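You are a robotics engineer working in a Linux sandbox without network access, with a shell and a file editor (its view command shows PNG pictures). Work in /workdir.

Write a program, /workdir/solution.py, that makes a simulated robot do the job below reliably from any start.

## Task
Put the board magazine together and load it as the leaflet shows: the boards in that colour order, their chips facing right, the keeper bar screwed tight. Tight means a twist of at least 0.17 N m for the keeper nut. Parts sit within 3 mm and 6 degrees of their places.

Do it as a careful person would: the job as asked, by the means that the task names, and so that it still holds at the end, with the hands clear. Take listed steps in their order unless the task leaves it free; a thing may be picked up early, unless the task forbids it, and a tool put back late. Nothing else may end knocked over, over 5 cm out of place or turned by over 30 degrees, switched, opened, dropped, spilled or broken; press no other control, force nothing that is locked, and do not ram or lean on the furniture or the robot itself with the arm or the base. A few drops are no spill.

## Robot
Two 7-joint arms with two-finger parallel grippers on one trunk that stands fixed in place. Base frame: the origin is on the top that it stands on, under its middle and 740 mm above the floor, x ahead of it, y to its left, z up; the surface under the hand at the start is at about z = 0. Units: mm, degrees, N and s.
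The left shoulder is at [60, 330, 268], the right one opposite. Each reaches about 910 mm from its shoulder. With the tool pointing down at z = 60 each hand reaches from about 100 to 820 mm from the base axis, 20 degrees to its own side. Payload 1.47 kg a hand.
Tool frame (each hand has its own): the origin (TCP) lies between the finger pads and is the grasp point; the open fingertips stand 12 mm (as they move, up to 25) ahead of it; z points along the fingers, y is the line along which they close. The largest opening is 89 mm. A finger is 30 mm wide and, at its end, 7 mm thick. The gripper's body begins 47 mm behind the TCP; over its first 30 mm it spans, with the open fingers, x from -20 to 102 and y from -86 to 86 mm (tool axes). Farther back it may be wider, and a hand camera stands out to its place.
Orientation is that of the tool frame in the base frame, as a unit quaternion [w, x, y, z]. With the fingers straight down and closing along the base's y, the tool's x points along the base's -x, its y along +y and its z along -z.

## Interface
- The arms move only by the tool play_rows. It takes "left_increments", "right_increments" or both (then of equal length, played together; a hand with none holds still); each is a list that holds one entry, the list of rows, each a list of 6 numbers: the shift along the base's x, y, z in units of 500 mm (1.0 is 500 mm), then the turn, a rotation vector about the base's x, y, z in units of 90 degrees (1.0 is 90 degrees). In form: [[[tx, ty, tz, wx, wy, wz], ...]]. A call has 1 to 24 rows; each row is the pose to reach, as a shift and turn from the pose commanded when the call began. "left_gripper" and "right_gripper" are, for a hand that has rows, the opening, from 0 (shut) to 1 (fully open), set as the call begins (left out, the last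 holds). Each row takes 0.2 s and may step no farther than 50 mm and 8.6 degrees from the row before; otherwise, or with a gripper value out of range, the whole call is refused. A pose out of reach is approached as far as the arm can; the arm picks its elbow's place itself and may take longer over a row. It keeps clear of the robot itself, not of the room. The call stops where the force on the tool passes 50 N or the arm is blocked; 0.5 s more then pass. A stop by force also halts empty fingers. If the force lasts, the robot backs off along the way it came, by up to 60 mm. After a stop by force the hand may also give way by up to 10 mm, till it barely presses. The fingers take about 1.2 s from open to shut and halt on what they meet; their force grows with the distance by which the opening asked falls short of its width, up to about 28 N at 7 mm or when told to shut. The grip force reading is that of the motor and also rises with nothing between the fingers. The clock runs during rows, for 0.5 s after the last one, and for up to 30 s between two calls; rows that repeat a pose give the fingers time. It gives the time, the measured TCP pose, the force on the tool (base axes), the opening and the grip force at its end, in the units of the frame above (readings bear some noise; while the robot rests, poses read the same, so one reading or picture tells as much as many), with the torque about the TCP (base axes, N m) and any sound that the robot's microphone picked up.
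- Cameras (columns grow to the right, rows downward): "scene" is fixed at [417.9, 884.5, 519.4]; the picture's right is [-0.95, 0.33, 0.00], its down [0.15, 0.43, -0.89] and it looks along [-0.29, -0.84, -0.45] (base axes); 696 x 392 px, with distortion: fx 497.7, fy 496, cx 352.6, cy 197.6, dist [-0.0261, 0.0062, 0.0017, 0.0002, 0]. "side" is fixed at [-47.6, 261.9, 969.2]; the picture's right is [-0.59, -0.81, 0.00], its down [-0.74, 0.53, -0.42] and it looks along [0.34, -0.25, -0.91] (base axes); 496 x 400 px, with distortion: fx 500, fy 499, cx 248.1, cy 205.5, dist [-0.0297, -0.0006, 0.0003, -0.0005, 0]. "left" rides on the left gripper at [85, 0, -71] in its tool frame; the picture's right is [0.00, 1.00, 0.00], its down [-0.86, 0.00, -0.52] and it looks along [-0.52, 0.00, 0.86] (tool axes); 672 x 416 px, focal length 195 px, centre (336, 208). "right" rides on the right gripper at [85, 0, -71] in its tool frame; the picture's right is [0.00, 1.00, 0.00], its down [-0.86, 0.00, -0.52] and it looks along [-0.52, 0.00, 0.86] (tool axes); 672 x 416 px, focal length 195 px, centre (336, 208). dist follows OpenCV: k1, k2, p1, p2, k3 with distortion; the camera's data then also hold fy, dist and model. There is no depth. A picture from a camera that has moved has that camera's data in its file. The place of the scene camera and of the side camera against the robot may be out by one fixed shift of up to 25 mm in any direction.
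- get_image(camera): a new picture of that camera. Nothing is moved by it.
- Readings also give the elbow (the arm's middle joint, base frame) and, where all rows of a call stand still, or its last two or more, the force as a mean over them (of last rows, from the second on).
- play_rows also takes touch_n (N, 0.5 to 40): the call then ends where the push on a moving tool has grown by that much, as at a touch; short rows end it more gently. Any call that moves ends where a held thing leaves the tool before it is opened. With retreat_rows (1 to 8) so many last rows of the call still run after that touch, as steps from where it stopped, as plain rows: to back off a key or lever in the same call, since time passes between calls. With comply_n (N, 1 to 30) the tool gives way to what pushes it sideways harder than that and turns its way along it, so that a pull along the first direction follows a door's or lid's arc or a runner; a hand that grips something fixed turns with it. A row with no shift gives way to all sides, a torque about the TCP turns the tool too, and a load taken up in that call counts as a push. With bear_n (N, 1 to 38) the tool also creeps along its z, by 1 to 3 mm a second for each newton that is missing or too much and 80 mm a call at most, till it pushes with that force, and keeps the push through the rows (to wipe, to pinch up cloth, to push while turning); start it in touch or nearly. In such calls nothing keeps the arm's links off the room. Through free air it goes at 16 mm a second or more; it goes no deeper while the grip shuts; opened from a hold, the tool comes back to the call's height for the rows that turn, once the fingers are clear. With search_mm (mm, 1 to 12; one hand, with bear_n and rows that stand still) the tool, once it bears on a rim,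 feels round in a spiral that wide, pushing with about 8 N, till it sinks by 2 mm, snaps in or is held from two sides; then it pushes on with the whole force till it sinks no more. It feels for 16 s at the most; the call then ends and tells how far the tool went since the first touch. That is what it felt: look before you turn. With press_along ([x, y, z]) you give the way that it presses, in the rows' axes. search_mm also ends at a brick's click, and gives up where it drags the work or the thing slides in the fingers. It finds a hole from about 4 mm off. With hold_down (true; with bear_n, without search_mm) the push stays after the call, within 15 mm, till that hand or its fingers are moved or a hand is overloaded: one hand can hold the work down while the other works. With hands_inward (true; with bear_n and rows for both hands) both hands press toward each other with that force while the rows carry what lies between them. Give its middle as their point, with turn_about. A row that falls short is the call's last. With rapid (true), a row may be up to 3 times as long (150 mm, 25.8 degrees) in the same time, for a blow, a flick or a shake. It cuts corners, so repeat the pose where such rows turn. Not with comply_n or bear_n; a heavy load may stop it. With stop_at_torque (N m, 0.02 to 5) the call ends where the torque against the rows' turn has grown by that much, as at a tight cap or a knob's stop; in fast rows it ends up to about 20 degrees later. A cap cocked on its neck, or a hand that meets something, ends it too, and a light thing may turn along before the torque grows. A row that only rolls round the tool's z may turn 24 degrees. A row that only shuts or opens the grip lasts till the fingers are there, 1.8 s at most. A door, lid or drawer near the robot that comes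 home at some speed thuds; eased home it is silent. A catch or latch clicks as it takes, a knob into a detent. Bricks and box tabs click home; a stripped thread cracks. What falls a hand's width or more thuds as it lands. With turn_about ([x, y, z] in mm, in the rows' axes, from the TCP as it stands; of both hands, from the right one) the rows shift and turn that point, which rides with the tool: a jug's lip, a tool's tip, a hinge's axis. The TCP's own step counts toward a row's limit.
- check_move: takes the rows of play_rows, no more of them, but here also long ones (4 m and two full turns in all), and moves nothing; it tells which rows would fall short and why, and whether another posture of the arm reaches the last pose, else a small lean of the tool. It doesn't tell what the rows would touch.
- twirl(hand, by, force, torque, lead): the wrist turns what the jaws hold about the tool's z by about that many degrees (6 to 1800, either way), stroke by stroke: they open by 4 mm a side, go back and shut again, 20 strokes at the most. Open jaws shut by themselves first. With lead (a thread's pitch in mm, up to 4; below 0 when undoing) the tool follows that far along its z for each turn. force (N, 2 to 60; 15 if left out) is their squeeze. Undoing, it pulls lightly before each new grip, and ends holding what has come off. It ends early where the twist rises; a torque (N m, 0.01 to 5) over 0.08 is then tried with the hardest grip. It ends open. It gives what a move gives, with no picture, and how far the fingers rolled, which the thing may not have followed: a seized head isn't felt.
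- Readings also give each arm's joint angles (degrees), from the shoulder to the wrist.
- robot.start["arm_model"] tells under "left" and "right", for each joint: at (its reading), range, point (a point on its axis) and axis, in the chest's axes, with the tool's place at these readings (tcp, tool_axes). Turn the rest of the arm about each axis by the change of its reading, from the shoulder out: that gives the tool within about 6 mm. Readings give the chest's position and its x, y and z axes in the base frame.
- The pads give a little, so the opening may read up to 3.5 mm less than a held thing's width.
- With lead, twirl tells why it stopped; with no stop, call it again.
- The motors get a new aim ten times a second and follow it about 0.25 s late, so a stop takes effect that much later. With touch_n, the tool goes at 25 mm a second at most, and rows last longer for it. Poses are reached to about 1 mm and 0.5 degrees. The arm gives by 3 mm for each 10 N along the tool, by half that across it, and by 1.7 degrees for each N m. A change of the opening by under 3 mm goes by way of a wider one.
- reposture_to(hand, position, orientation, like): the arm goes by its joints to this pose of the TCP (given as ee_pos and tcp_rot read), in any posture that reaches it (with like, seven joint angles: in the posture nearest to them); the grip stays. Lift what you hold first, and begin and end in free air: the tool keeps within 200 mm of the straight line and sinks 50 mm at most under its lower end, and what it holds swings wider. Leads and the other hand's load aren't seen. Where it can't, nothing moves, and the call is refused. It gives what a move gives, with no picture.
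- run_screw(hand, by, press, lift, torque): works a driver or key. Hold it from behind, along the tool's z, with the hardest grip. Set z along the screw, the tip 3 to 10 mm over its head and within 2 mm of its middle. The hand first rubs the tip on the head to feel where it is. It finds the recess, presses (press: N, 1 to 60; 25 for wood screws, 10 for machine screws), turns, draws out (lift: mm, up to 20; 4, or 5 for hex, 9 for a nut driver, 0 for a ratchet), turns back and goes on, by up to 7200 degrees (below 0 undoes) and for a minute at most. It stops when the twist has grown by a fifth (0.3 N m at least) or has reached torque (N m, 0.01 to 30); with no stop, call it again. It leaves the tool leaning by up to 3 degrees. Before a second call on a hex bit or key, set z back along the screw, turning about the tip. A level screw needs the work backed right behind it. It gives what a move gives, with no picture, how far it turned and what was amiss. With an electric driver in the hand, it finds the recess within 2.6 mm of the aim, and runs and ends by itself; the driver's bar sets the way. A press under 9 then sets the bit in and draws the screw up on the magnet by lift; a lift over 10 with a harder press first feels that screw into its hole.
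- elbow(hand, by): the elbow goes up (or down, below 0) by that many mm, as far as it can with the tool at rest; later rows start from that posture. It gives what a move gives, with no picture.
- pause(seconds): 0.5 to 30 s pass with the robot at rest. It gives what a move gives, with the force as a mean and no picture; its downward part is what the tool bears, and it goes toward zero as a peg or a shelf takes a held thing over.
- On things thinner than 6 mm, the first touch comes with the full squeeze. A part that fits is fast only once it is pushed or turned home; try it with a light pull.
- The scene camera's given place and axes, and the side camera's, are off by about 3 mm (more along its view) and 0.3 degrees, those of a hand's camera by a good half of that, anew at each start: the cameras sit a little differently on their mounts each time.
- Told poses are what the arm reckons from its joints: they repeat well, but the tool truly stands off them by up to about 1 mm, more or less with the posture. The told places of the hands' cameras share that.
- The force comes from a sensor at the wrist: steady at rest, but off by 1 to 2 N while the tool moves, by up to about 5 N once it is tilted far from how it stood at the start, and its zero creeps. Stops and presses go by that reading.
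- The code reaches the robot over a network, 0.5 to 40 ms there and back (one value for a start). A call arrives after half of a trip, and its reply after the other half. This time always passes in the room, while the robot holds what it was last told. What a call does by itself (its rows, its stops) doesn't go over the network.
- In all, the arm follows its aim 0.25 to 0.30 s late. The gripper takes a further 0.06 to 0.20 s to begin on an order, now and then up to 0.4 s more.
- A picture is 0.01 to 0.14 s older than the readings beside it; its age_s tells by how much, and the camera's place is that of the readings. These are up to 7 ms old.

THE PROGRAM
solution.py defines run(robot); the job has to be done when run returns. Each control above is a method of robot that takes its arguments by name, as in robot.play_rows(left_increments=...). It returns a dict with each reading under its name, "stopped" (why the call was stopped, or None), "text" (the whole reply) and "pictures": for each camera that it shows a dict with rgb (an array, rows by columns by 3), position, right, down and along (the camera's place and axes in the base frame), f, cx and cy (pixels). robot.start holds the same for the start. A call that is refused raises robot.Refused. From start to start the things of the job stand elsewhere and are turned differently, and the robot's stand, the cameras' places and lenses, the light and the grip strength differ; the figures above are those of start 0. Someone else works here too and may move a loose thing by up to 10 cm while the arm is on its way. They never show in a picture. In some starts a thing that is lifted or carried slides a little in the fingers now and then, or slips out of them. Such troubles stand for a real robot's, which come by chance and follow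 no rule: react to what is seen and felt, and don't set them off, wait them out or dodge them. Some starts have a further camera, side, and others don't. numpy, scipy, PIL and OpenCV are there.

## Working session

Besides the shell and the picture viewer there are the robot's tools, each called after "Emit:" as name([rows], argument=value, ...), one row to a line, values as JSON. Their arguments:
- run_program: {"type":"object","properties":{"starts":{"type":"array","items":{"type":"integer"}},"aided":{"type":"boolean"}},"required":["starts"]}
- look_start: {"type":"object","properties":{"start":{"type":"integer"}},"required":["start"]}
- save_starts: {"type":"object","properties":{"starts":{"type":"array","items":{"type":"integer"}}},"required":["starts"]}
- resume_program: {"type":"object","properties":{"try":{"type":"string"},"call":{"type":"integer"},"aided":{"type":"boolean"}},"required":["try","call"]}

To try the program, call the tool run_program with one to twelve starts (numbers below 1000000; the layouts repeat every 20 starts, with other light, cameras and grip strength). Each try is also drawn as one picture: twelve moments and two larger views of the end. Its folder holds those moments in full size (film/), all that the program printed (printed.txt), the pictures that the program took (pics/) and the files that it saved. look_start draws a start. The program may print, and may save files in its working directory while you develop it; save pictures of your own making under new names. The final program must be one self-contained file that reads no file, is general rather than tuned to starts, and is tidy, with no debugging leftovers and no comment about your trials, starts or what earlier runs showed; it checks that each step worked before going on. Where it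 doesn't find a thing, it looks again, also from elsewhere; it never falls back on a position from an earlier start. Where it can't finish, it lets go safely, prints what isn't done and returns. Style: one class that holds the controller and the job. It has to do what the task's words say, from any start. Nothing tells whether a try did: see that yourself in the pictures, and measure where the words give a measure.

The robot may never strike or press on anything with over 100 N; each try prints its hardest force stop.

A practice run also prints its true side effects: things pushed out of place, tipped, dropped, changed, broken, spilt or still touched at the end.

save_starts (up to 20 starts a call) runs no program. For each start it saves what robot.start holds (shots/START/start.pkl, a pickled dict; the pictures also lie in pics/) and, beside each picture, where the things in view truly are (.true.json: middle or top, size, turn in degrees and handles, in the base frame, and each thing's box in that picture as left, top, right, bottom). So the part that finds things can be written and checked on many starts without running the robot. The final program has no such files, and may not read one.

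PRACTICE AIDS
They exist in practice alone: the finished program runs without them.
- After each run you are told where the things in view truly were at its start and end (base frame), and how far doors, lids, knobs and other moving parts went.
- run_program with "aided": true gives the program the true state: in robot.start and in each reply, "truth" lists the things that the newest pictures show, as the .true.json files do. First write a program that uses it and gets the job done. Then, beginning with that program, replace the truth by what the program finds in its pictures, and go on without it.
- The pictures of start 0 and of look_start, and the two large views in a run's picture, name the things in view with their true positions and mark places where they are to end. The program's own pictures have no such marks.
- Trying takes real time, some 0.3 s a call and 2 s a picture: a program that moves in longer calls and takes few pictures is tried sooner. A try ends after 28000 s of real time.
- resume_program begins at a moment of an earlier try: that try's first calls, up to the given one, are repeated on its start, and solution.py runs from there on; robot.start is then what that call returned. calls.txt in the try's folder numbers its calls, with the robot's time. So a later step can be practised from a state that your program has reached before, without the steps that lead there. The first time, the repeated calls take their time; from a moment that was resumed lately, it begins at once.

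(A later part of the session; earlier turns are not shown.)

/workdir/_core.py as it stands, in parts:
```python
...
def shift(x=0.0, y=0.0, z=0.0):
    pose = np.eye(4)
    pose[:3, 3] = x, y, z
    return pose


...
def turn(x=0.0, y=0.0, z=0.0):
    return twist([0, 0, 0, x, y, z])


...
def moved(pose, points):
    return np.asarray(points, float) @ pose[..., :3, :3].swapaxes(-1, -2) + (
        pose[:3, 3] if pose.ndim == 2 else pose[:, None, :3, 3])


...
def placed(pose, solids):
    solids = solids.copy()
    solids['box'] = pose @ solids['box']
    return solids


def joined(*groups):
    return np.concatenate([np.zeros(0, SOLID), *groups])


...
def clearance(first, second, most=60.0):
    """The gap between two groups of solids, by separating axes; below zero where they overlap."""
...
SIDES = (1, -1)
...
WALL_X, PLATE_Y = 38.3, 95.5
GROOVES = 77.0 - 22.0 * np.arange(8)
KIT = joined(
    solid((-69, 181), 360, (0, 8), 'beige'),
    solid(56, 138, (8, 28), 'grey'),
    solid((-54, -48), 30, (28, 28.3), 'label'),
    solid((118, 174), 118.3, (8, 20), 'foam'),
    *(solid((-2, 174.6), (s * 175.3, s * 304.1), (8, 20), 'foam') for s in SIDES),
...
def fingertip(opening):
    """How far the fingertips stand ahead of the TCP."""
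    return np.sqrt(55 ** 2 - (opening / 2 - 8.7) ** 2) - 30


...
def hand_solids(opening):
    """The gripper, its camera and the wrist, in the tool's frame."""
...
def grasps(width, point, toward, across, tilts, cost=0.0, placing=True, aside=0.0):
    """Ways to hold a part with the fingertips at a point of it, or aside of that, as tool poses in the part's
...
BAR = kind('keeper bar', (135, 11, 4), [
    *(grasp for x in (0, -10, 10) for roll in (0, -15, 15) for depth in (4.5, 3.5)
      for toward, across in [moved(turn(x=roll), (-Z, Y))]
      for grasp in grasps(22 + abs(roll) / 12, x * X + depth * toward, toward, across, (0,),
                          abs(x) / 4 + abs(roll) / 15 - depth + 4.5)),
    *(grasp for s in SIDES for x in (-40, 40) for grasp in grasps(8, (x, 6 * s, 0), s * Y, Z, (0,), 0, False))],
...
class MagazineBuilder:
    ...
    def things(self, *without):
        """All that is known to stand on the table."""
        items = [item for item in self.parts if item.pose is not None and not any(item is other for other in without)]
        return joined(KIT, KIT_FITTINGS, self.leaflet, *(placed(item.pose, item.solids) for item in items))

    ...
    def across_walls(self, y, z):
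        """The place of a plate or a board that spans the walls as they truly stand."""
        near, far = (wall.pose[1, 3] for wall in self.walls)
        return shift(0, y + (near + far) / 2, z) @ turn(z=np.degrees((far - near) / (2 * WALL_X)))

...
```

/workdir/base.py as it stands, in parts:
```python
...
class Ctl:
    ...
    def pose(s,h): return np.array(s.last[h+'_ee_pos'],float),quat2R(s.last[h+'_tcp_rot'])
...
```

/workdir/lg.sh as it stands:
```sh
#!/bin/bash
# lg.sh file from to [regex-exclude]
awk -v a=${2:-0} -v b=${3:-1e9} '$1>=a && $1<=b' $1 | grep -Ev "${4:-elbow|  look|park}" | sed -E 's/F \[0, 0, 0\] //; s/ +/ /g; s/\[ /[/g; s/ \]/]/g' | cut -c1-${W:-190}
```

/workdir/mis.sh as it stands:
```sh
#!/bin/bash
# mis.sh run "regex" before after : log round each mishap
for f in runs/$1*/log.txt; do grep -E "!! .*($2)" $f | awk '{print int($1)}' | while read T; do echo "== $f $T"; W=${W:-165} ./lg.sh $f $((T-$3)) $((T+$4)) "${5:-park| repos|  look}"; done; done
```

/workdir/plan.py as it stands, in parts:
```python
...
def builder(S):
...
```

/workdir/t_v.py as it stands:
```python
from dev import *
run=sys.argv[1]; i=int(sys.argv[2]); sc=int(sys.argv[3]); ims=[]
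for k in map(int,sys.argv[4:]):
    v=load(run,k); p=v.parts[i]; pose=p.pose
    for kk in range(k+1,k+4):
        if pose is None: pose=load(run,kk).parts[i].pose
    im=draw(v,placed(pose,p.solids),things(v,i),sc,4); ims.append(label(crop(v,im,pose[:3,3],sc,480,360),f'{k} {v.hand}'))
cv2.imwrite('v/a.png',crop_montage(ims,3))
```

```bash
cd /workdir && W=160 ./lg.sh runs/016_start64/log.txt 660 730 "park| repos|  look|play_ \[" | head -24; echo; T=$(grep "LOCATE nut13" runs/016_start66/log.txt | tail -1 | awk '{print int($1)}'); W=170 ./lg.sh runs/016_start66/log.txt $((T-75)) $((T+60)) "park| repos|  look|play_ \[" | head -44
```

```text
 662.9 69 l play_ [-69.1 369.3 190.7] F [1.7, -0.4, 0.7] op 88.9 [-109, -81, 39, 164, 38, 93, 20] 
 664.7 72 likeliest 3 7 [-69.9 370. 10.8 -28.9 -12.1 -16.9] lean 31 0.75 583
 664.7 72 likeliest 3 7 [-69.9 370.2 11.1 152.1 -21.5 18.1] lean 151 0.73 583
 664.7 72 locate gave None [-69.9 370. 10.8 -28.9 -12.1 -16.9]
 664.7 78 take nut13 left cost 5.4 op 42 w 24 tip [0. 0. -1.5] z [1.3 -5. -8.6] x [-1.8 8.4 -5.2]
 676.7 78 l play_ [-80.3 412.3 82.4] F [1.4, 0.0, 0.7] op 42.1 [-52, -10, -26, 154, 10, 63, 19] 
 678.0 79 likeliest 1 1 [-69. 367.4 11.2 -28.9 -12.2 -16.9] lean 31 0.9 421
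 680.4 79 l play_ [-74.1 388.3 46.4] F [1.4, -0.8, 0.7] op 42.1 [-76, -6, 2, 159, 18, 56, 14] 
 682.4 79 l play_ {'touch_n': 6} [-72.1 379.3 31.2] F [1.8, -0.3, 0.6] op 42.1 [-76, -4, 2, 161, 20, 52, 13] 
 683.7 79 l play_ [-72. 379.6 31.2] F [1.6, -0.8, 0.5] op 25.2 [-76, -4, 2, 161, 20, 52, 13] 
 693.6 80 r play_ [147.7 20.4 215.1] F [0.4, 0.3, 0.4] op 69.5 [49, 30, -15, 88, 53, 88, 56] 
 693.6 80 fit <genexpr> 2 0.5 moved [-0.5 0.9 1.8 -0.6 -0.5 0.] at [2.9 120.5 173.4 -0.8 0.7 -120.]
 693.6 80 fit <genexpr> 2 0.88 moved [-2.6 4.1 6.2 -8.1 -4.4 0.] at [6.7 120.7 177.8 -9.4 6.2 -119.7]
 695.5 81 fit <genexpr> 2 0.78 moved [0.2 -0.3 0.1 0. -0. -0.] at [0.3 123.1 157. -0.4 0.1 -119.9]
 695.5 81 fit <genexpr> 2 0.83 moved [0.3 -0.3 -0.1 -0.8 -0.4 -0.] at [0.1 123. 156.8 -1.3 0.7 -119.9]
 697.0 81 LAY_DOWN nut13
 706.8 81 l play_ {'touch_n': 5} [60.2 470.3 32.6] F [1.5, -0.6, -0.1] op 24.8 [-7, 3, -41, 153, 6, 24, -143] stopped in row 11 (left hand): the force on the to
 708.1 81 l play_ [60.2 470.3 32.5] F [1.5, -0.5, 0.4] op 54.7 [-7, 3, -41, 153, 6, 24, -143] 
 709.7 81 lay_down gave None [60.5 466. 15.5 2.8 -12. 149.4]
 709.7 81 LOCATE nut13
 716.4 81 l play_ [60.3 466.4 280.2] F [1.4, -0.2, 0.6] op 88.9 [-58, -26, 8, 133, 4, 73, -52] 
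 721.8 82 l play_ [60.5 539.4 173.8] F [1.1, -0.2, 0.7] op 88.9 [-54, 8, -8, 116, 13, 79, -157] 
 727.2 82 l play_ [61.5 501.3 185.8] F [1.3, -0.5, 0.7] op 88.9 [-48, -7, -7, 130, 6, 68, -27] 

 1212.2 121 r play_ [0.7 -123.3 190.1] F [-0.4, -0.2, 0.3] op 88.4 [26, -29, 18, 149, 10, 59, 127] 
 1213.2 121 r play_ [0.6 -123.3 190.1] F [-0.5, -0.4, 0.6] op 88.4 [26, -29, 18, 149, 10, 59, 127] 
 1219.9 122 r play_ [0.8 -122.9 190.4] F [-0.2, -0.1, 0.3] op 88.4 [66, -29, -20, 149, -11, 59, 14] 
 1224.4 122 r play_ [0.7 -123.4 189.5] F [-0.2, -0.1, 0.1] op 88.4 [89, -36, -40, 148, -26, 63, -83] 
 1226.1 125 likeliest 3 7 [5.7 -163.4 18.8 8.4 0.5 -36.1] lean 8 0.76 558
 1226.1 125 likeliest 3 7 [5.5 -163.4 18.4 -13.6 -17.4 32.7] lean 22 0.75 559
 1226.1 125 locate gave None [5.7 -163.4 18.8 8.4 0.5 -36.1]
 1226.1 127 take nut13 right cost 7.6 op 42 w 24 tip [-4.9 4.9 2.5] z [-0.5 6.1 -7.9] x [1.5 -7.8 -6.1]
 1236.0 127 r play_ [-0.6 -155.5 167.1] F [-0.4, -0.2, 0.5] op 41.9 [29, -30, 4, 156, 16, 57, -42] 
 1240.9 127 r play_ [4.8 -182.9 151.6] F [-0.3, -0.1, 0.4] op 41.9 [12, -34, 9, 162, 34, 57, 27] 
 1244.7 127 r play_ [11.3 -198.3 93.9] F [-0.5, 0.0, 0.7] op 41.9 [5, -25, 11, 168, 52, 46, 57] 
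 1244.7 128 likeliest 1 1 [6.1 -165.7 18.5 8.3 0.5 -36.1] lean 8 0.53 130
 1247.1 128 r play_ [8.1 -179.8 58.4] F [-0.2, 0.1, 0.6] op 41.9 [10, -15, 14, 167, 62, 37, 50] 
 1249.3 128 r play_ {'touch_n': 6} [7.3 -171.7 42.5] F [-0.3, 0.0, 0.4] op 41.9 [12, -10, 15, 166, 69, 33, 45] 
 1250.6 128 r play_ [7.4 -171.8 42.9] F [-0.3, -0.1, 2.0] op 24.4 [12, -10, 15, 166, 69, 33, 45] 
 1262.6 128 l play_ [107.3 -48.6 210.3] F [-0.3, 0.6, -0.1] op 70.3 [27, 19, 2, 103, 41, 85, 50] 
 1263.6 128 l play_ [107.4 -48.6 210.6] F [-0.3, 0.7, -0.2] op 70.3 [27, 19, 2, 103, 41, 85, 50] 
 1263.6 128 fit <genexpr> 2 0.27 moved [-0.8 0.4 3. -0.1 0.3 0.2] at [-0.3 -123.8 175.1 -0.5 0.1 30.4]
 1263.6 128 fit <genexpr> 2 0.48 moved [-1.1 0.9 3.5 4.2 4.3 0.1] at [-0.9 -123.5 175.7 2.6 5.1 30.2]
 1265.3 129 fit <genexpr> 2 0.52 moved [-0.5 0.2 -0.4 -0.1 -0.2 -0.] at [-1.5 -123.6 156.3 -0. 0. 30.1]
 1265.3 129 fit <genexpr> 2 0.5 moved [-2. 1.3 -1.3 -0.1 0.1 0.] at [-3.4 -123.4 155.4 -0.1 0.3 30.1]
 1266.8 129 fit <genexpr> 2 0.45 moved [0. -0.4 0.2 -0.2 0.2 0.1] at [0.5 -123.5 153. -0.3 0.1 30.2]
 1266.8 130 fit <genexpr> 2 0.43 moved [2.3 -2.4 1.5 -1.5 -1.1 0.1] at [3.5 -124.1 154.4 -1.2 -1.5 30.2]
 1268.3 130 lower drop 0 hold change [-2.1 1.1 3. 3.8 4.2 0.2]
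 1269.7 130 r play_ {'touch_n': 5} [5.5 -124.5 172.5] F [-0.2, 0.1, 1.3] op 24.4 [17, -13, 15, 139, 22, 72, 36] stopped in row 4 (right hand): the force on the tool chang
 1271.0 130 r play_ {'bear_n': 8} [6.4 -124.2 172.3] F [-1.1, -1.3, 7.3] op 24.4 [17, -12, 15, 139, 22, 72, 36] 
 1283.5 130 r play_ {'bear_n': 10, 'search_mm': 3} [4.6 -114.7 163.3] F [-0.1, 0.6, 1.1] op 24.1 [17, -12, 15, 140, 24, 69, 35] stopped in row 2 (right hand): it sank and
 1284.6 130 r play_ {'touch_n': 5} [4.7 -114.7 163.3] F [-0.3, 0.4, 0.9] op 24.1 [17, -12, 15, 140, 24, 69, 35] stopped in row 3 (right hand): the force on the tool chang
 1284.6 130 lowered True [-1. 10.4 0.7 1.7 0.2 -0.4]
 1285.5 130 r play_ [4.6 -114.7 163.3] F [-0.4, -0.3, 0.0] op 30.0 [17, -12, 15, 140, 24, 69, 35] 
 1287.1 130 fit inspect 2 0.22 moved [0.7 -0.2 -2.8 0. 0.6 -0.] at [0.7 -123.4 138.2 -0.1 0.6 30.]
 1287.1 130 LOCATE nut13
 1297.6 130 l play_ [0.6 -123.4 190.1] F [-0.5, 0.9, -0.2] op 88.8 [51, 6, 12, 117, -1, 58, 64] 
 1297.6 131 fit register 1 0.67 moved [1.1 0.6 -0.5 0. -0. 0.] at [1.1 0.6 -0.5 0. -0. 0.]
 1302.6 131 l play_ [0.4 -123.8 189.9] F [-0.5, 0.6, -0.4] op 88.8 [46, 6, 17, 116, -2, 58, -26] 
 1308.1 131 l play_ [0.6 -123. 190.] F [-0.5, 0.6, -0.4] op 88.8 [38, 6, 25, 116, -3, 58, -145] 
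 1309.1 131 l play_ [0.7 -123. 190.] F [-0.6, 0.5, -0.4] op 88.8 [38, 6, 25, 116, -3, 58, -145] 
 1310.2 134 likeliest 3 7 [1.9 -110.2 136.6 -21. -22.8 -40.8] lean 30 0.86 1204
 1310.2 134 likeliest 3 7 [1.9 -110.3 136.6 -28.1 -5.9 36.] lean 28 0.83 1190
 1310.2 134 locate gave None [1.9 -110.2 136.6 -21. -22.8 -40.8]
 1310.2 137 take nut13 right cost 3.5 op 42 w 24 tip [0. 0. -7.] z [1.5 -2.2 -9.6] x [-3. 9.2 -2.6]
 1332.8 137 r play_ [-9.5 -94.7 212.1] F [-0.4, 0.1, -0.2] op 41.9 [38, -22, 19, 140, -8, 66, -50] 
 1333.9 138 likeliest 1 1 [1.9 -110.8 136.9 -21. -22.8 -40.8] lean 30 0.97 291
 1336.3 138 r play_ [-3.5 -104.5 171.9] F [-0.4, 0.0, 0.2] op 41.9 [56, -19, 1, 145, -16, 61, -43] 
```

```bash
cd /workdir && for f in runs/016*/log.txt; do echo $f; awk '/INSTALL nut/{on=1} on' $f | grep -E "take nut|op 2[2-6].[0-9] .*|fit <gen|lower|search|fit inspect|twirl" | awk '/take/{printf "\n  %s", $0; g=0; next} /fit <gen/{printf " f%s",$6; next} /lower drop/{printf " HOLD"; for(i=8;i<=NF;i++) printf " %s",$i; next} /search/{printf " SEARCH"; next} /lowered/{printf " ->"; for(i=4;i<=8;i++) printf " %s",$i; next} /inspect/{printf " insp %s",$6; next} /twirl/{printf " TW"; next} {if(!g){match($0,/op [0-9.]+/); printf " %s",substr($0,RSTART,RLENGTH); g=1}}' | sed -E 's/ +/ /g; s/^ [0-9.]+ [0-9]+ take//; s/op 42 w 24//; s/ x \[[^]]*\]//; s/\[ /[/g' | cut -c1-230; echo; done | grep -v '^$'
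```

```text
runs/016_start60/log.txt
 nut14 left cost 6.7  tip [0. 0. -1.5] z [-0.3 -5.4 -8.4] op 25.0
 nut14 left cost 8.9  tip [7.5 2. 0.6] z [-4.2 -2.2 -8.8] op 25.3 f0.81 f0.88 f0.81 f0.96 f0.96 f0.97 HOLD [-0.2 0.5 0.3 -1.8 6.1 -0. ] SEARCH -> True [-0.2 0.7 -0.7 -0.3 insp 0.84 TW TW TW insp 0.79
 nut13 right cost 10.6  tip [0. 0. -1.5] z [-2.4 1.8 -9.5] op 25.0 f0.73 f0.92 f1.0 f0.96 HOLD [0.6 -1. 2.2 -9.6 -5.4 -0. ] -> True [0.8 -0. 0.8 insp 0.89 TW TW TW insp 0.77
runs/016_start62/log.txt
 nut13 left cost 1.5  tip [0. 0. -7.] z [-0.4 -0.4 -10. ] op 24.8 f0.76 f0.86 f0.81 f0.79 HOLD [0.2 -0.3 -1.6 -0.8 -0.8 -0. ] SEARCH -> True [-1. 2. -0.5 -0.2 insp 0.79 TW TW TW insp 0.8
 nut14 right cost 88.0 op 30 w 12 tip [0. 0. -5.7] z [0.2 0. -10. ]
 nut14 right cost 88.8 op 30 w 12 tip [0. 0. -5.7] z [-1. 1. -9.9]
 nut14 right cost 2.9  tip [0. 0. -7.] z [0.2 1.6 -9.9] op 24.4 f0.83 f0.83 f0.85 f0.84 HOLD [0.5 -0.1 1.8 -1.1 0.9 -0. ] -> True [-0.2 -0.6 -0.4 -0.3 TW TW TW insp 0.61
runs/016_start64/log.txt
 nut13 left cost 5.4  tip [0. 0. -1.5] z [1.3 -5. -8.6] op 25.2 f0.5 f0.88 f0.78 f0.83
 nut13 left cost 4.5  tip [0. 0. -1.5] z [-1.2 -2.8 -9.5]
 nut13 left cost 4.1  tip [0. 0. -1.5] z [-0.3 -1.9 -9.8] op 24.8 f0.78 f0.82 f0.8 f0.81 HOLD [-0.3 -0.8 0.6 -1.1 -0.6 0. ] -> True [-0.1 1.2 0.3 0.4 insp 0.91 TW TW TW insp 0.75
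 nut14 right cost 7.2  tip [0. 0. -1.5] z [-0.5 -4.9 -8.7] op 24.8 f0.69 f0.69 f0.73 f0.74 HOLD [0.5 0.2 0.1 -0.4 0.5 0.1] -> True [0.3 -0.6 0.5 insp 0.85 TW TW TW insp 0.63
runs/016_start66/log.txt
 nut14 left cost 1.1  tip [0. 0. -7.] z [1.6 -0.7 -9.8] op 23.8 f0.94 f0.96 f0.95 f0.96 HOLD [1. -1.4 -4.5 -0.5 -0.9 0. ] -> True [-0. 1.1 -0.2 -0.1 insp 0.93 TW TW TW insp 0.84
 nut13 left cost 6.6  tip [0. 0. -4.] z [-1.5 -0.5 -9.9] op 24.1
 nut13 right cost 7.6  tip [-4.9 4.9 2.5] z [-0.5 6.1 -7.9] op 24.4 f0.27 f0.48 f0.52 f0.5 f0.45 f0.43 HOLD [-2.1 1.1 3. 3.8 4.2 0.2] SEARCH -> True [-1. 10.4 0.7 1.7 insp 0.22
 nut13 right cost 3.5  tip [0. 0. -7.] z [1.5 -2.2 -9.6] op 24.4 f0.79 f0.82 f0.79 f0.79 HOLD [-0.9 -0.2 -0.1 -0.9 -1.3 0. ] -> True [0. -0.6 -0.7 insp 0.79 TW TW TW insp 0.67
runs/016_start69/log.txt
 nut13 right cost 4.0  tip [0. 0. -7.] z [-0.6 -0.2 -10. ]
 nut13 right cost 5.9  tip [0. 0. -4.] z [0.4 2.2 -9.7] op 24.0 f0.62 f0.67 f0.57 f0.52 HOLD [-1.2 0.5 1.1 0.2 0.1 0. ] -> True [-0.1 0.3 -0.6 0.1 insp 0.84 TW TW TW insp 0.65
 nut14 left cost 3.3  tip [0. 0. -7.] z [-1.4 -0.4 -9.9] op 24.9 f0.87 f0.92 f0.92 f0.94 HOLD [1. 0.5 0.7 0.3 1.3 0. ] -> True [-0.4 -0.4 -0.5 -0.2 insp 0.94 TW TW TW insp 0.73
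runs/016_start72/log.txt
 nut14 left cost 4.6  tip [0. 0. -7.] z [-0.5 -3.2 -9.5] op 24.8 f0.32 f0.53 f0.5 f0.53 HOLD [0.1 -0.7 -0.6 -3.5 -0.1 0. ] -> True [1.1 -0.4 1.3 insp 0.79 TW TW TW insp 0.75
 nut13 left cost 3.4  tip [0. 0. -7.] z [-1.4 -1.4 -9.8] op 23.6 f0.89 f0.86 f0.94 f0.92 HOLD [-0.6 0.4 0.9 -0.7 0.5 -0. ] -> True [-0.2 -0.3 -0. -0.1 insp 0.94 TW TW TW insp 0.81
runs/016_start74/log.txt
 nut14 left cost 5.7  tip [-7.7 0. -9.1] z [-3.1 -0.9 -9.5] op 24.8 f0.43 f0.51 f0.37 f0.56 f0.45 f0.99 HOLD [0.9 -0.3 1.6 0.3 -32.3 -0.1] -> True [-0. 0.6 -0.7 0.1 insp 0.83 TW TW TW insp 0.62
 nut13 left cost 5.0  tip [0. 0. -7.] z [0.8 0.9 -9.9] op 24.8 f0.82 f0.84 f0.86 f0.88 HOLD [-0.2 -1. 1.9 -6. 1.6 -0. ] -> True [0.1 -0.5 -0.1 insp 0.96 TW TW TW insp 0.72
runs/016_start75/log.txt
 nut13 left cost 3.8  tip [0. 0. -7.] z [0. 1. -10.] op 24.8 f0.79 f0.83 f0.88 f0.88 HOLD [0.2 0. 1. -0.8 1.1 -0. ] -> True [-0.2 0.7 -0.4 -0.1 insp 0.88 TW TW TW insp 0.61
 nut14 right cost 5.3  tip [0. 0. -1.5] z [-0.3 4. -9.1] op 24.1 f0.86 f0.89 f0.9 f0.9 HOLD [0.6 0.3 1.4 -2.1 0.4 -0.1] -> True [-0.5 0.5 0.6 0. insp 0.87 TW TW TW insp 0.76
```

```bash
cd /workdir && grep -E "  look" runs/016_start66/log.txt | awk '$1>1240 && $1<1270{printf "%s ",$4}'; python3 t_v.py 016_start66 13 5 136 137 138 139 140 142
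```

```text
136 137 138 139 140 141 142 
```

View /workdir/v/a.png

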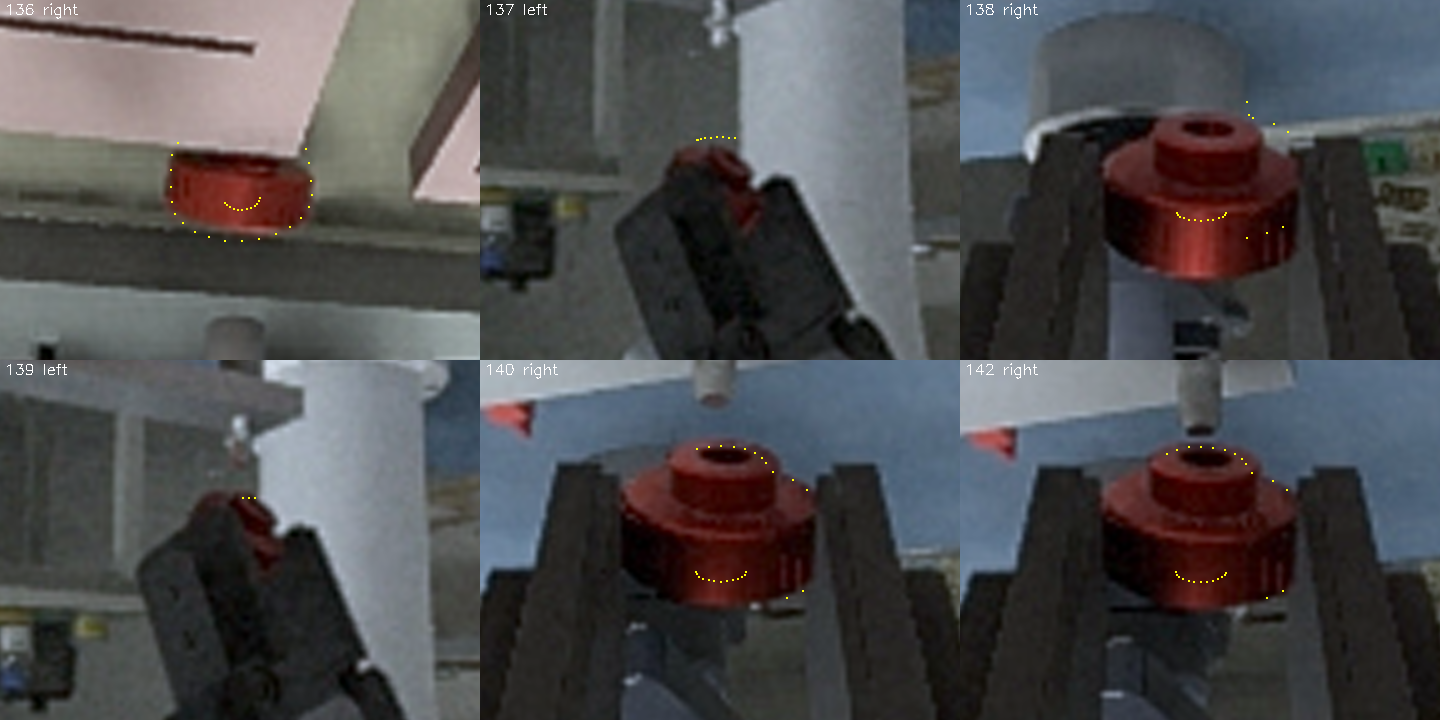

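```bash
cd /workdir && W=230 ./mis.sh 016 "fell short|no free way|not where" 7 0 "  look" | cut -c1-330 | grep -v "fit reg"; grep twirl runs/016_start75/log.txt | cut -c1-330 | sed -E 's/\{.*\}//; s/ +/ /g'; grep -il "crack" runs/016*/*.txt
```

```text
== runs/016_start69/log.txt 729
== runs/016_start74/log.txt 320
 315.4 38 !! call the board slipped out
 315.4 38 LOCATE board11
 315.4 38 park right
== runs/016_start74/log.txt 547
 543.9 203 l play_ [150.7 -93.1 413.6] F [-1.2, 0.9, 0.0] op 24.8 [28, -5, 6, 93, 18, 93, -55] 
 756.4 79 r twirl [ -0.7 123.2 159.2] F [0.3, 0.4, 0.2] op 37.4 [75, 29, -3, 89, 2, 63, 163] 990.0
 818.2 79 r twirl [ -0.3 123.2 157.5] F [0.1, 0.6, 0.4] op 37.4 [73, 29, -1, 89, 2, 62, 162] 900.0
 854.8 79 r twirl [ 0.5 123.5 156.3] F [0.2, 0.4, 0.2] op 37.4 [59, 30, 17, 89, -8, 63, 64] the twist at the wrist rose to the torque asked for 306.0
 1014.7 90 l twirl [ 1. -124.9 158.4] F [-0.6, 0.1, 0.7] op 38.1 [58, -13, 4, 143, 2, 49, -160] 1120.0
 1076.5 91 l twirl [ 0.5 -124.1 156.6] F [-1.1, 0.0, 0.6] op 38.1 [54, -12, 8, 142, 3, 50, -161] 900.0
 1110.1 91 l twirl [ 0.7 -124.6 155.8] F [-0.9, 0.2, 0.5] op 38.1 [33, -14, 28, 143, 9, 50, 6] the twist at the wrist rose to the torque asked for 173.0
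```

```bash
cd /workdir && grep -n -B4 -A1 -E "!! .*(no free way|fell short)" runs/016_start69/log.txt runs/016_start62/log.txt | cut -d/ -f3- | sed -E 's/ +/ /g' | cut -c1-330; W=170 ./lg.sh runs/016_start74/log.txt 305 640 "park| repos|  look|play_ \[|fit reg" | grep -E -v "fit <gen|touch" | head -40
```

```text
log.txt-480- 711.5 86 park left
log.txt-481- 729.8 93 noroute right from [ 93.1 -298.7 806.1] to [-113.3 79.9 85.9] [ 30. -35. 0. 78. 0. 72. 0.] room 30 piece 0 vs beige [56. 0. 4.] 20 | [ 84. 23. -0. 112. -0. 45. -89.] room 30 piece 0 vs beige [56. 0. 4.] 20 |
log.txt-482- 729.8 93 park left
log.txt-483- 729.8 100 noroute right from [ 93.1 -298.7 806.1] to [-113.3 79.9 85.9] [ 30. -35. 0. 78. 0. 72. 0.] room 30 piece 0 vs beige [56. 0. 4.] 20 | [ 84. 23. -0. 112. -0. 45. -89.] room 30 piece 0 vs beige [56. 0. 4.] 20 |
log.txt:484: 729.8 100 !! take the right hand has no free way
log.txt-485- 729.8 106 take nut13 right cost 5.9 op 42 w 24 tip [ 0. 0. -4.] z [ 0.4 2.2 -9.7] x [3.8 9. 2.2]
 308.1 38 r play_ [125.3 -279.3 114.1] F [-0.2, -0.5, 0.1] op 24.8 [32, -14, -2, 152, -1, 42, 30] 
 311.2 38 r play_ [125.6 -279.9 102.1] F [-0.1, -0.6, 0.3] op 6.9 [31, -12, -2, 153, -1, 39, 30] 
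 315.4 38 !! call the board slipped out
 315.4 38 LOCATE board11
 320.5 38 LOCATE board11
 336.5 39 r play_ [-2.7 -97.1 259.4] F [-0.4, -0.3, 0.3] op 88.8 [31, -30, 40, 138, -6, 55, 72] 
 343.8 39 r play_ [90.5 -152.4 178.] F [-0.1, -0.4, 0.4] op 88.8 [67, -22, -25, 153, 17, 31, 119] 
 344.6 39 r play_ [90.3 -152.3 177.9] F [-0.1, -0.4, 0.5] op 88.8 [67, -22, -25, 153, 17, 31, 119] 
 351.5 40 r play_ [50.3 -137.1 287.9] F [0.0, -0.6, 0.1] op 88.8 [52, -27, -1, 136, 7, 60, 63] 
 356.4 40 r play_ [17.2 -119.5 287.1] F [-0.3, -0.5, 0.3] op 88.8 [68, -25, -2, 133, -12, 65, -6] 
 361.2 40 r play_ [-2.1 -97.4 259.4] F [-0.3, -0.5, 0.3] op 88.8 [79, -21, -2, 136, -28, 62, -60] 
 361.2 44 likeliest 3 14 [124.1 -182.8 22.5 -105.6 0.8 -0.9] lean 106 0.83 6201
 361.2 44 likeliest 3 14 [124.1 -182.8 22.5 -105.6 0.9 -0.9] lean 106 0.82 6200
 379.9 45 l play_ [124.3 -182.7 189.5] F [-0.4, -0.1, -0.1] op 88.8 [29, 7, 25, 116, -4, 58, 85] 
 380.9 45 l play_ [124.1 -182.9 189.5] F [-0.2, 0.0, -0.1] op 88.8 [29, 7, 25, 116, -4, 58, 85] 
 387.6 45 l play_ [72.9 -179.5 176.6] F [0.7, -0.7, -0.3] op 88.8 [52, -2, 13, 130, -26, 48, 21] 
 389.9 45 l play_ [53. -183. 173.6] F [0.7, -0.8, -0.3] op 88.8 [54, -4, 15, 135, -32, 44, 1] 
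 401.6 46 r play_ [124.5 -182.9 190.] F [0.1, -0.6, 0.1] op 88.8 [46, -11, -4, 135, -1, 56, -78] 
 402.4 46 r play_ [124.7 -182.8 190.3] F [-0.1, -0.7, 0.1] op 88.8 [46, -11, -4, 135, -1, 56, -78] 
 402.4 51 likeliest 3 14 [124.1 -182.6 22.9 -104.3 0.9 -0.5] lean 104 0.81 4607
 402.4 51 likeliest 3 14 [124.1 -182.6 22.8 -104.5 0.9 -0.7] lean 105 0.81 4608
 402.4 51 locate gave None [124.1 -182.6 22.9 -104.3 0.9 -0.5]
 402.4 52 take board11 right cost 49.4 op 88.8 w 72 tip [0. 1.5 14.] z [-0.1 -4.9 -8.7] x [-0.1 -8.7 4.9]
 412.9 52 r play_ [127.1 -151.8 135.6] F [0.0, -0.3, 0.3] op 88.8 [46, 8, 3, 121, -10, 65, 52] 
 417.3 52 r play_ [124.6 -131.6 85.6] F [-0.2, 0.1, 0.1] op 88.8 [64, 23, -10, 111, -13, 71, 152] 
 417.3 52 likeliest 1 1 [124.3 -183. 22.6 -104.5 1. -0.8] lean 104 0.83 3669
 419.7 52 r play_ [124.5 -153. 48.6] F [0.0, 0.1, 0.1] op 88.8 [63, 25, -10, 116, -14, 64, 153] 
 423.4 52 r play_ [124.5 -161.3 33.2] F [-0.1, -0.1, 0.5] op 72.0 [62, 26, -10, 118, -15, 61, 153] 
 424.7 52 HAND_OVER board11
 424.7 189 LAY_DOWN board11
 463.2 190 r play_ [60.4 -470. 28.3] F [-0.1, -0.6, 0.1] op 88.8 [29, -24, -47, 174, -38, 27, 110] 
 465.0 190 lay_down gave None [60.4 -483.7 8.8 -75.5 0.2 0.]
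 465.0 190 hand_over gave None [60.4 -483.7 8.8 -75.5 0.2 0.]
 465.0 190 LOCATE board11
 471.1 190 r play_ [136.9 -483.6 172.5] F [0.4, 0.3, 0.0] op 88.8 [8, -6, -13, 132, -3, 79, -3] 
 476.3 190 r play_ [59.9 -559.8 172.9] F [0.1, -0.5, 0.4] op 88.8 [-16, -29, -24, 152, 9, 70, 50] 
 483.1 191 r play_ [85.1 -537.2 173.5] F [-0.2, -0.6, 0.6] op 88.8 [-24, -18, -3, 144, 10, 75, -22] 
 488.1 191 r play_ [120. -503.3 173.6] F [0.0, -0.3, 0.3] op 88.8 [-9, -10, -2, 135, 2, 78, -92] 
 491.2 191 r play_ [136.6 -483.4 172.9] F [0.3, -0.5, 0.4] op 88.8 [-4, -6, 0, 131, -2, 79, -124] 
 491.2 195 likeliest 3 14 [58.9 -483.5 2. -87.4 0.8 0.8] lean 87 0.82 3225
```

```bash
cd /workdir
cat > t_bar.py <<'E'
from plan import *
b=builder(0)
for w in b.walls: w.pose=w.goal
for p,s in zip(b.plates,SIDES): p.pose=b.across_walls(s*PLATE_Y,64)
for p,g in zip(b.boards,GROOVES): p.pose=b.across_walls(g,72)
O=b.things(b.bar)
for dz in (0,.5):
 for g in BAR.grasps:
  T=shift(.4*(dz>0),0,dz)@b.bar.pose@g.pose
  if g.placing and abs(T[1,3])<1 and T[0,2]<=.01 and T[1,0]>0:
    print(dz,moved(g.pose,(0,0,fingertip(g.width))),T[:3,2],T[:3,3],[(o,[round(clearance(placed(T@shift(z=-k),hand_solids(g.width+o)),O,9),1) for k in (0,2.5,15)]) for o in (0,4.5,10)])
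E
python3 t_bar.py | sed 's/np.float64//g'
```

```text
0 [ 0.   0.  -4.5] [ 0.  0. -1.] [88.    0.   40.45] [(0, [(-11.2), (-9.4), (-2.0)]), (4.5, [(-12.2), (-10.5), (-2.0)]), (10, [(-13.3), (-11.6), (-3.0)])]
0 [ 0.   0.  -3.5] [ 0.  0. -1.] [88.    0.   41.45] [(0, [(-10.5), (-8.7), (-2.0)]), (4.5, [(-11.5), (-9.8), (-2.0)]), (10, [(-12.7), (-10.9), (-2.3)])]
0 [ 0.    1.16 -4.35] [-0.26  0.   -0.97] [93.29 -0.   39.73] [(0, [(2.8), (2.8), 9]), (4.5, [(0.5), (1.0), (8.5)]), (10, [(-1.8), (0.6), (6.3)])]
0 [ 0.    0.91 -3.38] [-0.26  0.   -0.97] [93.54 -0.   40.69] [(0, [(2.8), (3.2), 9]), (4.5, [(0.5), (2.0), (9.0)]), (10, [(-0.8), (1.6), (6.8)])]
0.5 [ 0.   0.  -4.5] [ 0.  0. -1.] [88.4   0.   40.95] [(0, [(-10.6), (-8.8), (-1.6)]), (4.5, [(-11.6), (-9.8), (-1.6)]), (10, [(-12.7), (-11.0), (-2.3)])]
0.5 [ 0.   0.  -3.5] [ 0.  0. -1.] [88.4   0.   41.95] [(0, [(-9.8), (-8.1), (-1.6)]), (4.5, [(-10.9), (-9.1), (-1.6)]), (10, [(-12.0), (-10.3), (-1.6)])]
0.5 [ 0.    1.16 -4.35] [-0.26  0.   -0.97] [93.69 -0.   40.23] [(0, [(2.5), (2.8), 9]), (4.5, [(0.2), (1.5), (8.6)]), (10, [(-1.3), (1.1), (6.3)])]
0.5 [ 0.    0.91 -3.38] [-0.26  0.   -0.97] [93.94 -0.   41.19] [(0, [(2.5), (3.2), 9]), (4.5, [(0.2), (2.5), 9]), (10, [(-0.3), (2.1), (6.9)])]
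```

```bash
cd /workdir && cat >> t_bar.py <<'E'
print('scan')
foam=KIT[3:4]; mag=joined(*(placed(p.pose,p.solids) for p in b.walls+b.boards+b.plates))
for roll in (6,8,10,12,15):
  for depth in (3.5,4.5):
    w=22+roll/12; t,a=moved(turn(x=roll),(-Z,Y)); g=grasps(w,depth*t,t,a,(0,))[0]; T=b.bar.pose@g.pose
    if T[0,2]>0: t,a=moved(turn(x=-roll),(-Z,Y)); g=grasps(w,depth*t,t,a,(0,))[0]; T=b.bar.pose@g.pose
    print(roll,depth,[(o,[float(round(clearance(placed(T,hand_solids(w+o)),X_,9),1)) for X_ in (foam,mag)]) for o in (0,4.5,10)])
E
python3 t_bar.py | sed -n '/scan/,$p'
```

```text
scan
6 3.5 [(0, [5.3, -2.1]), (4.5, [4.2, -3.2]), (10, [4.2, -4.2])]
6 4.5 [(0, [4.9, -2.8]), (4.5, [3.2, -3.9]), (10, [3.2, -4.9])]
8 3.5 [(0, [4.6, 0.7]), (4.5, [3.2, -0.4]), (10, [3.1, -1.4])]
8 4.5 [(0, [4.2, -0.0]), (4.5, [2.3, -1.1]), (10, [2.1, -2.1])]
10 3.5 [(0, [4.0, 3.5]), (4.5, [2.1, 2.4]), (10, [2.0, 1.4])]
10 4.5 [(0, [3.6, 2.8]), (4.5, [1.6, 1.7]), (10, [1.0, 0.7])]
12 3.5 [(0, [3.3, 6.3]), (4.5, [1.3, 4.5]), (10, [0.9, 4.2])]
12 4.5 [(0, [3.2, 5.6]), (4.5, [1.0, 4.3]), (10, [-0.1, 3.5])]
15 3.5 [(0, [2.8, 9.0]), (4.5, [0.5, 8.4]), (10, [-0.8, 6.5])]
15 4.5 [(0, [2.8, 9.0]), (4.5, [0.5, 8.1]), (10, [-1.8, 6.2])]
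```

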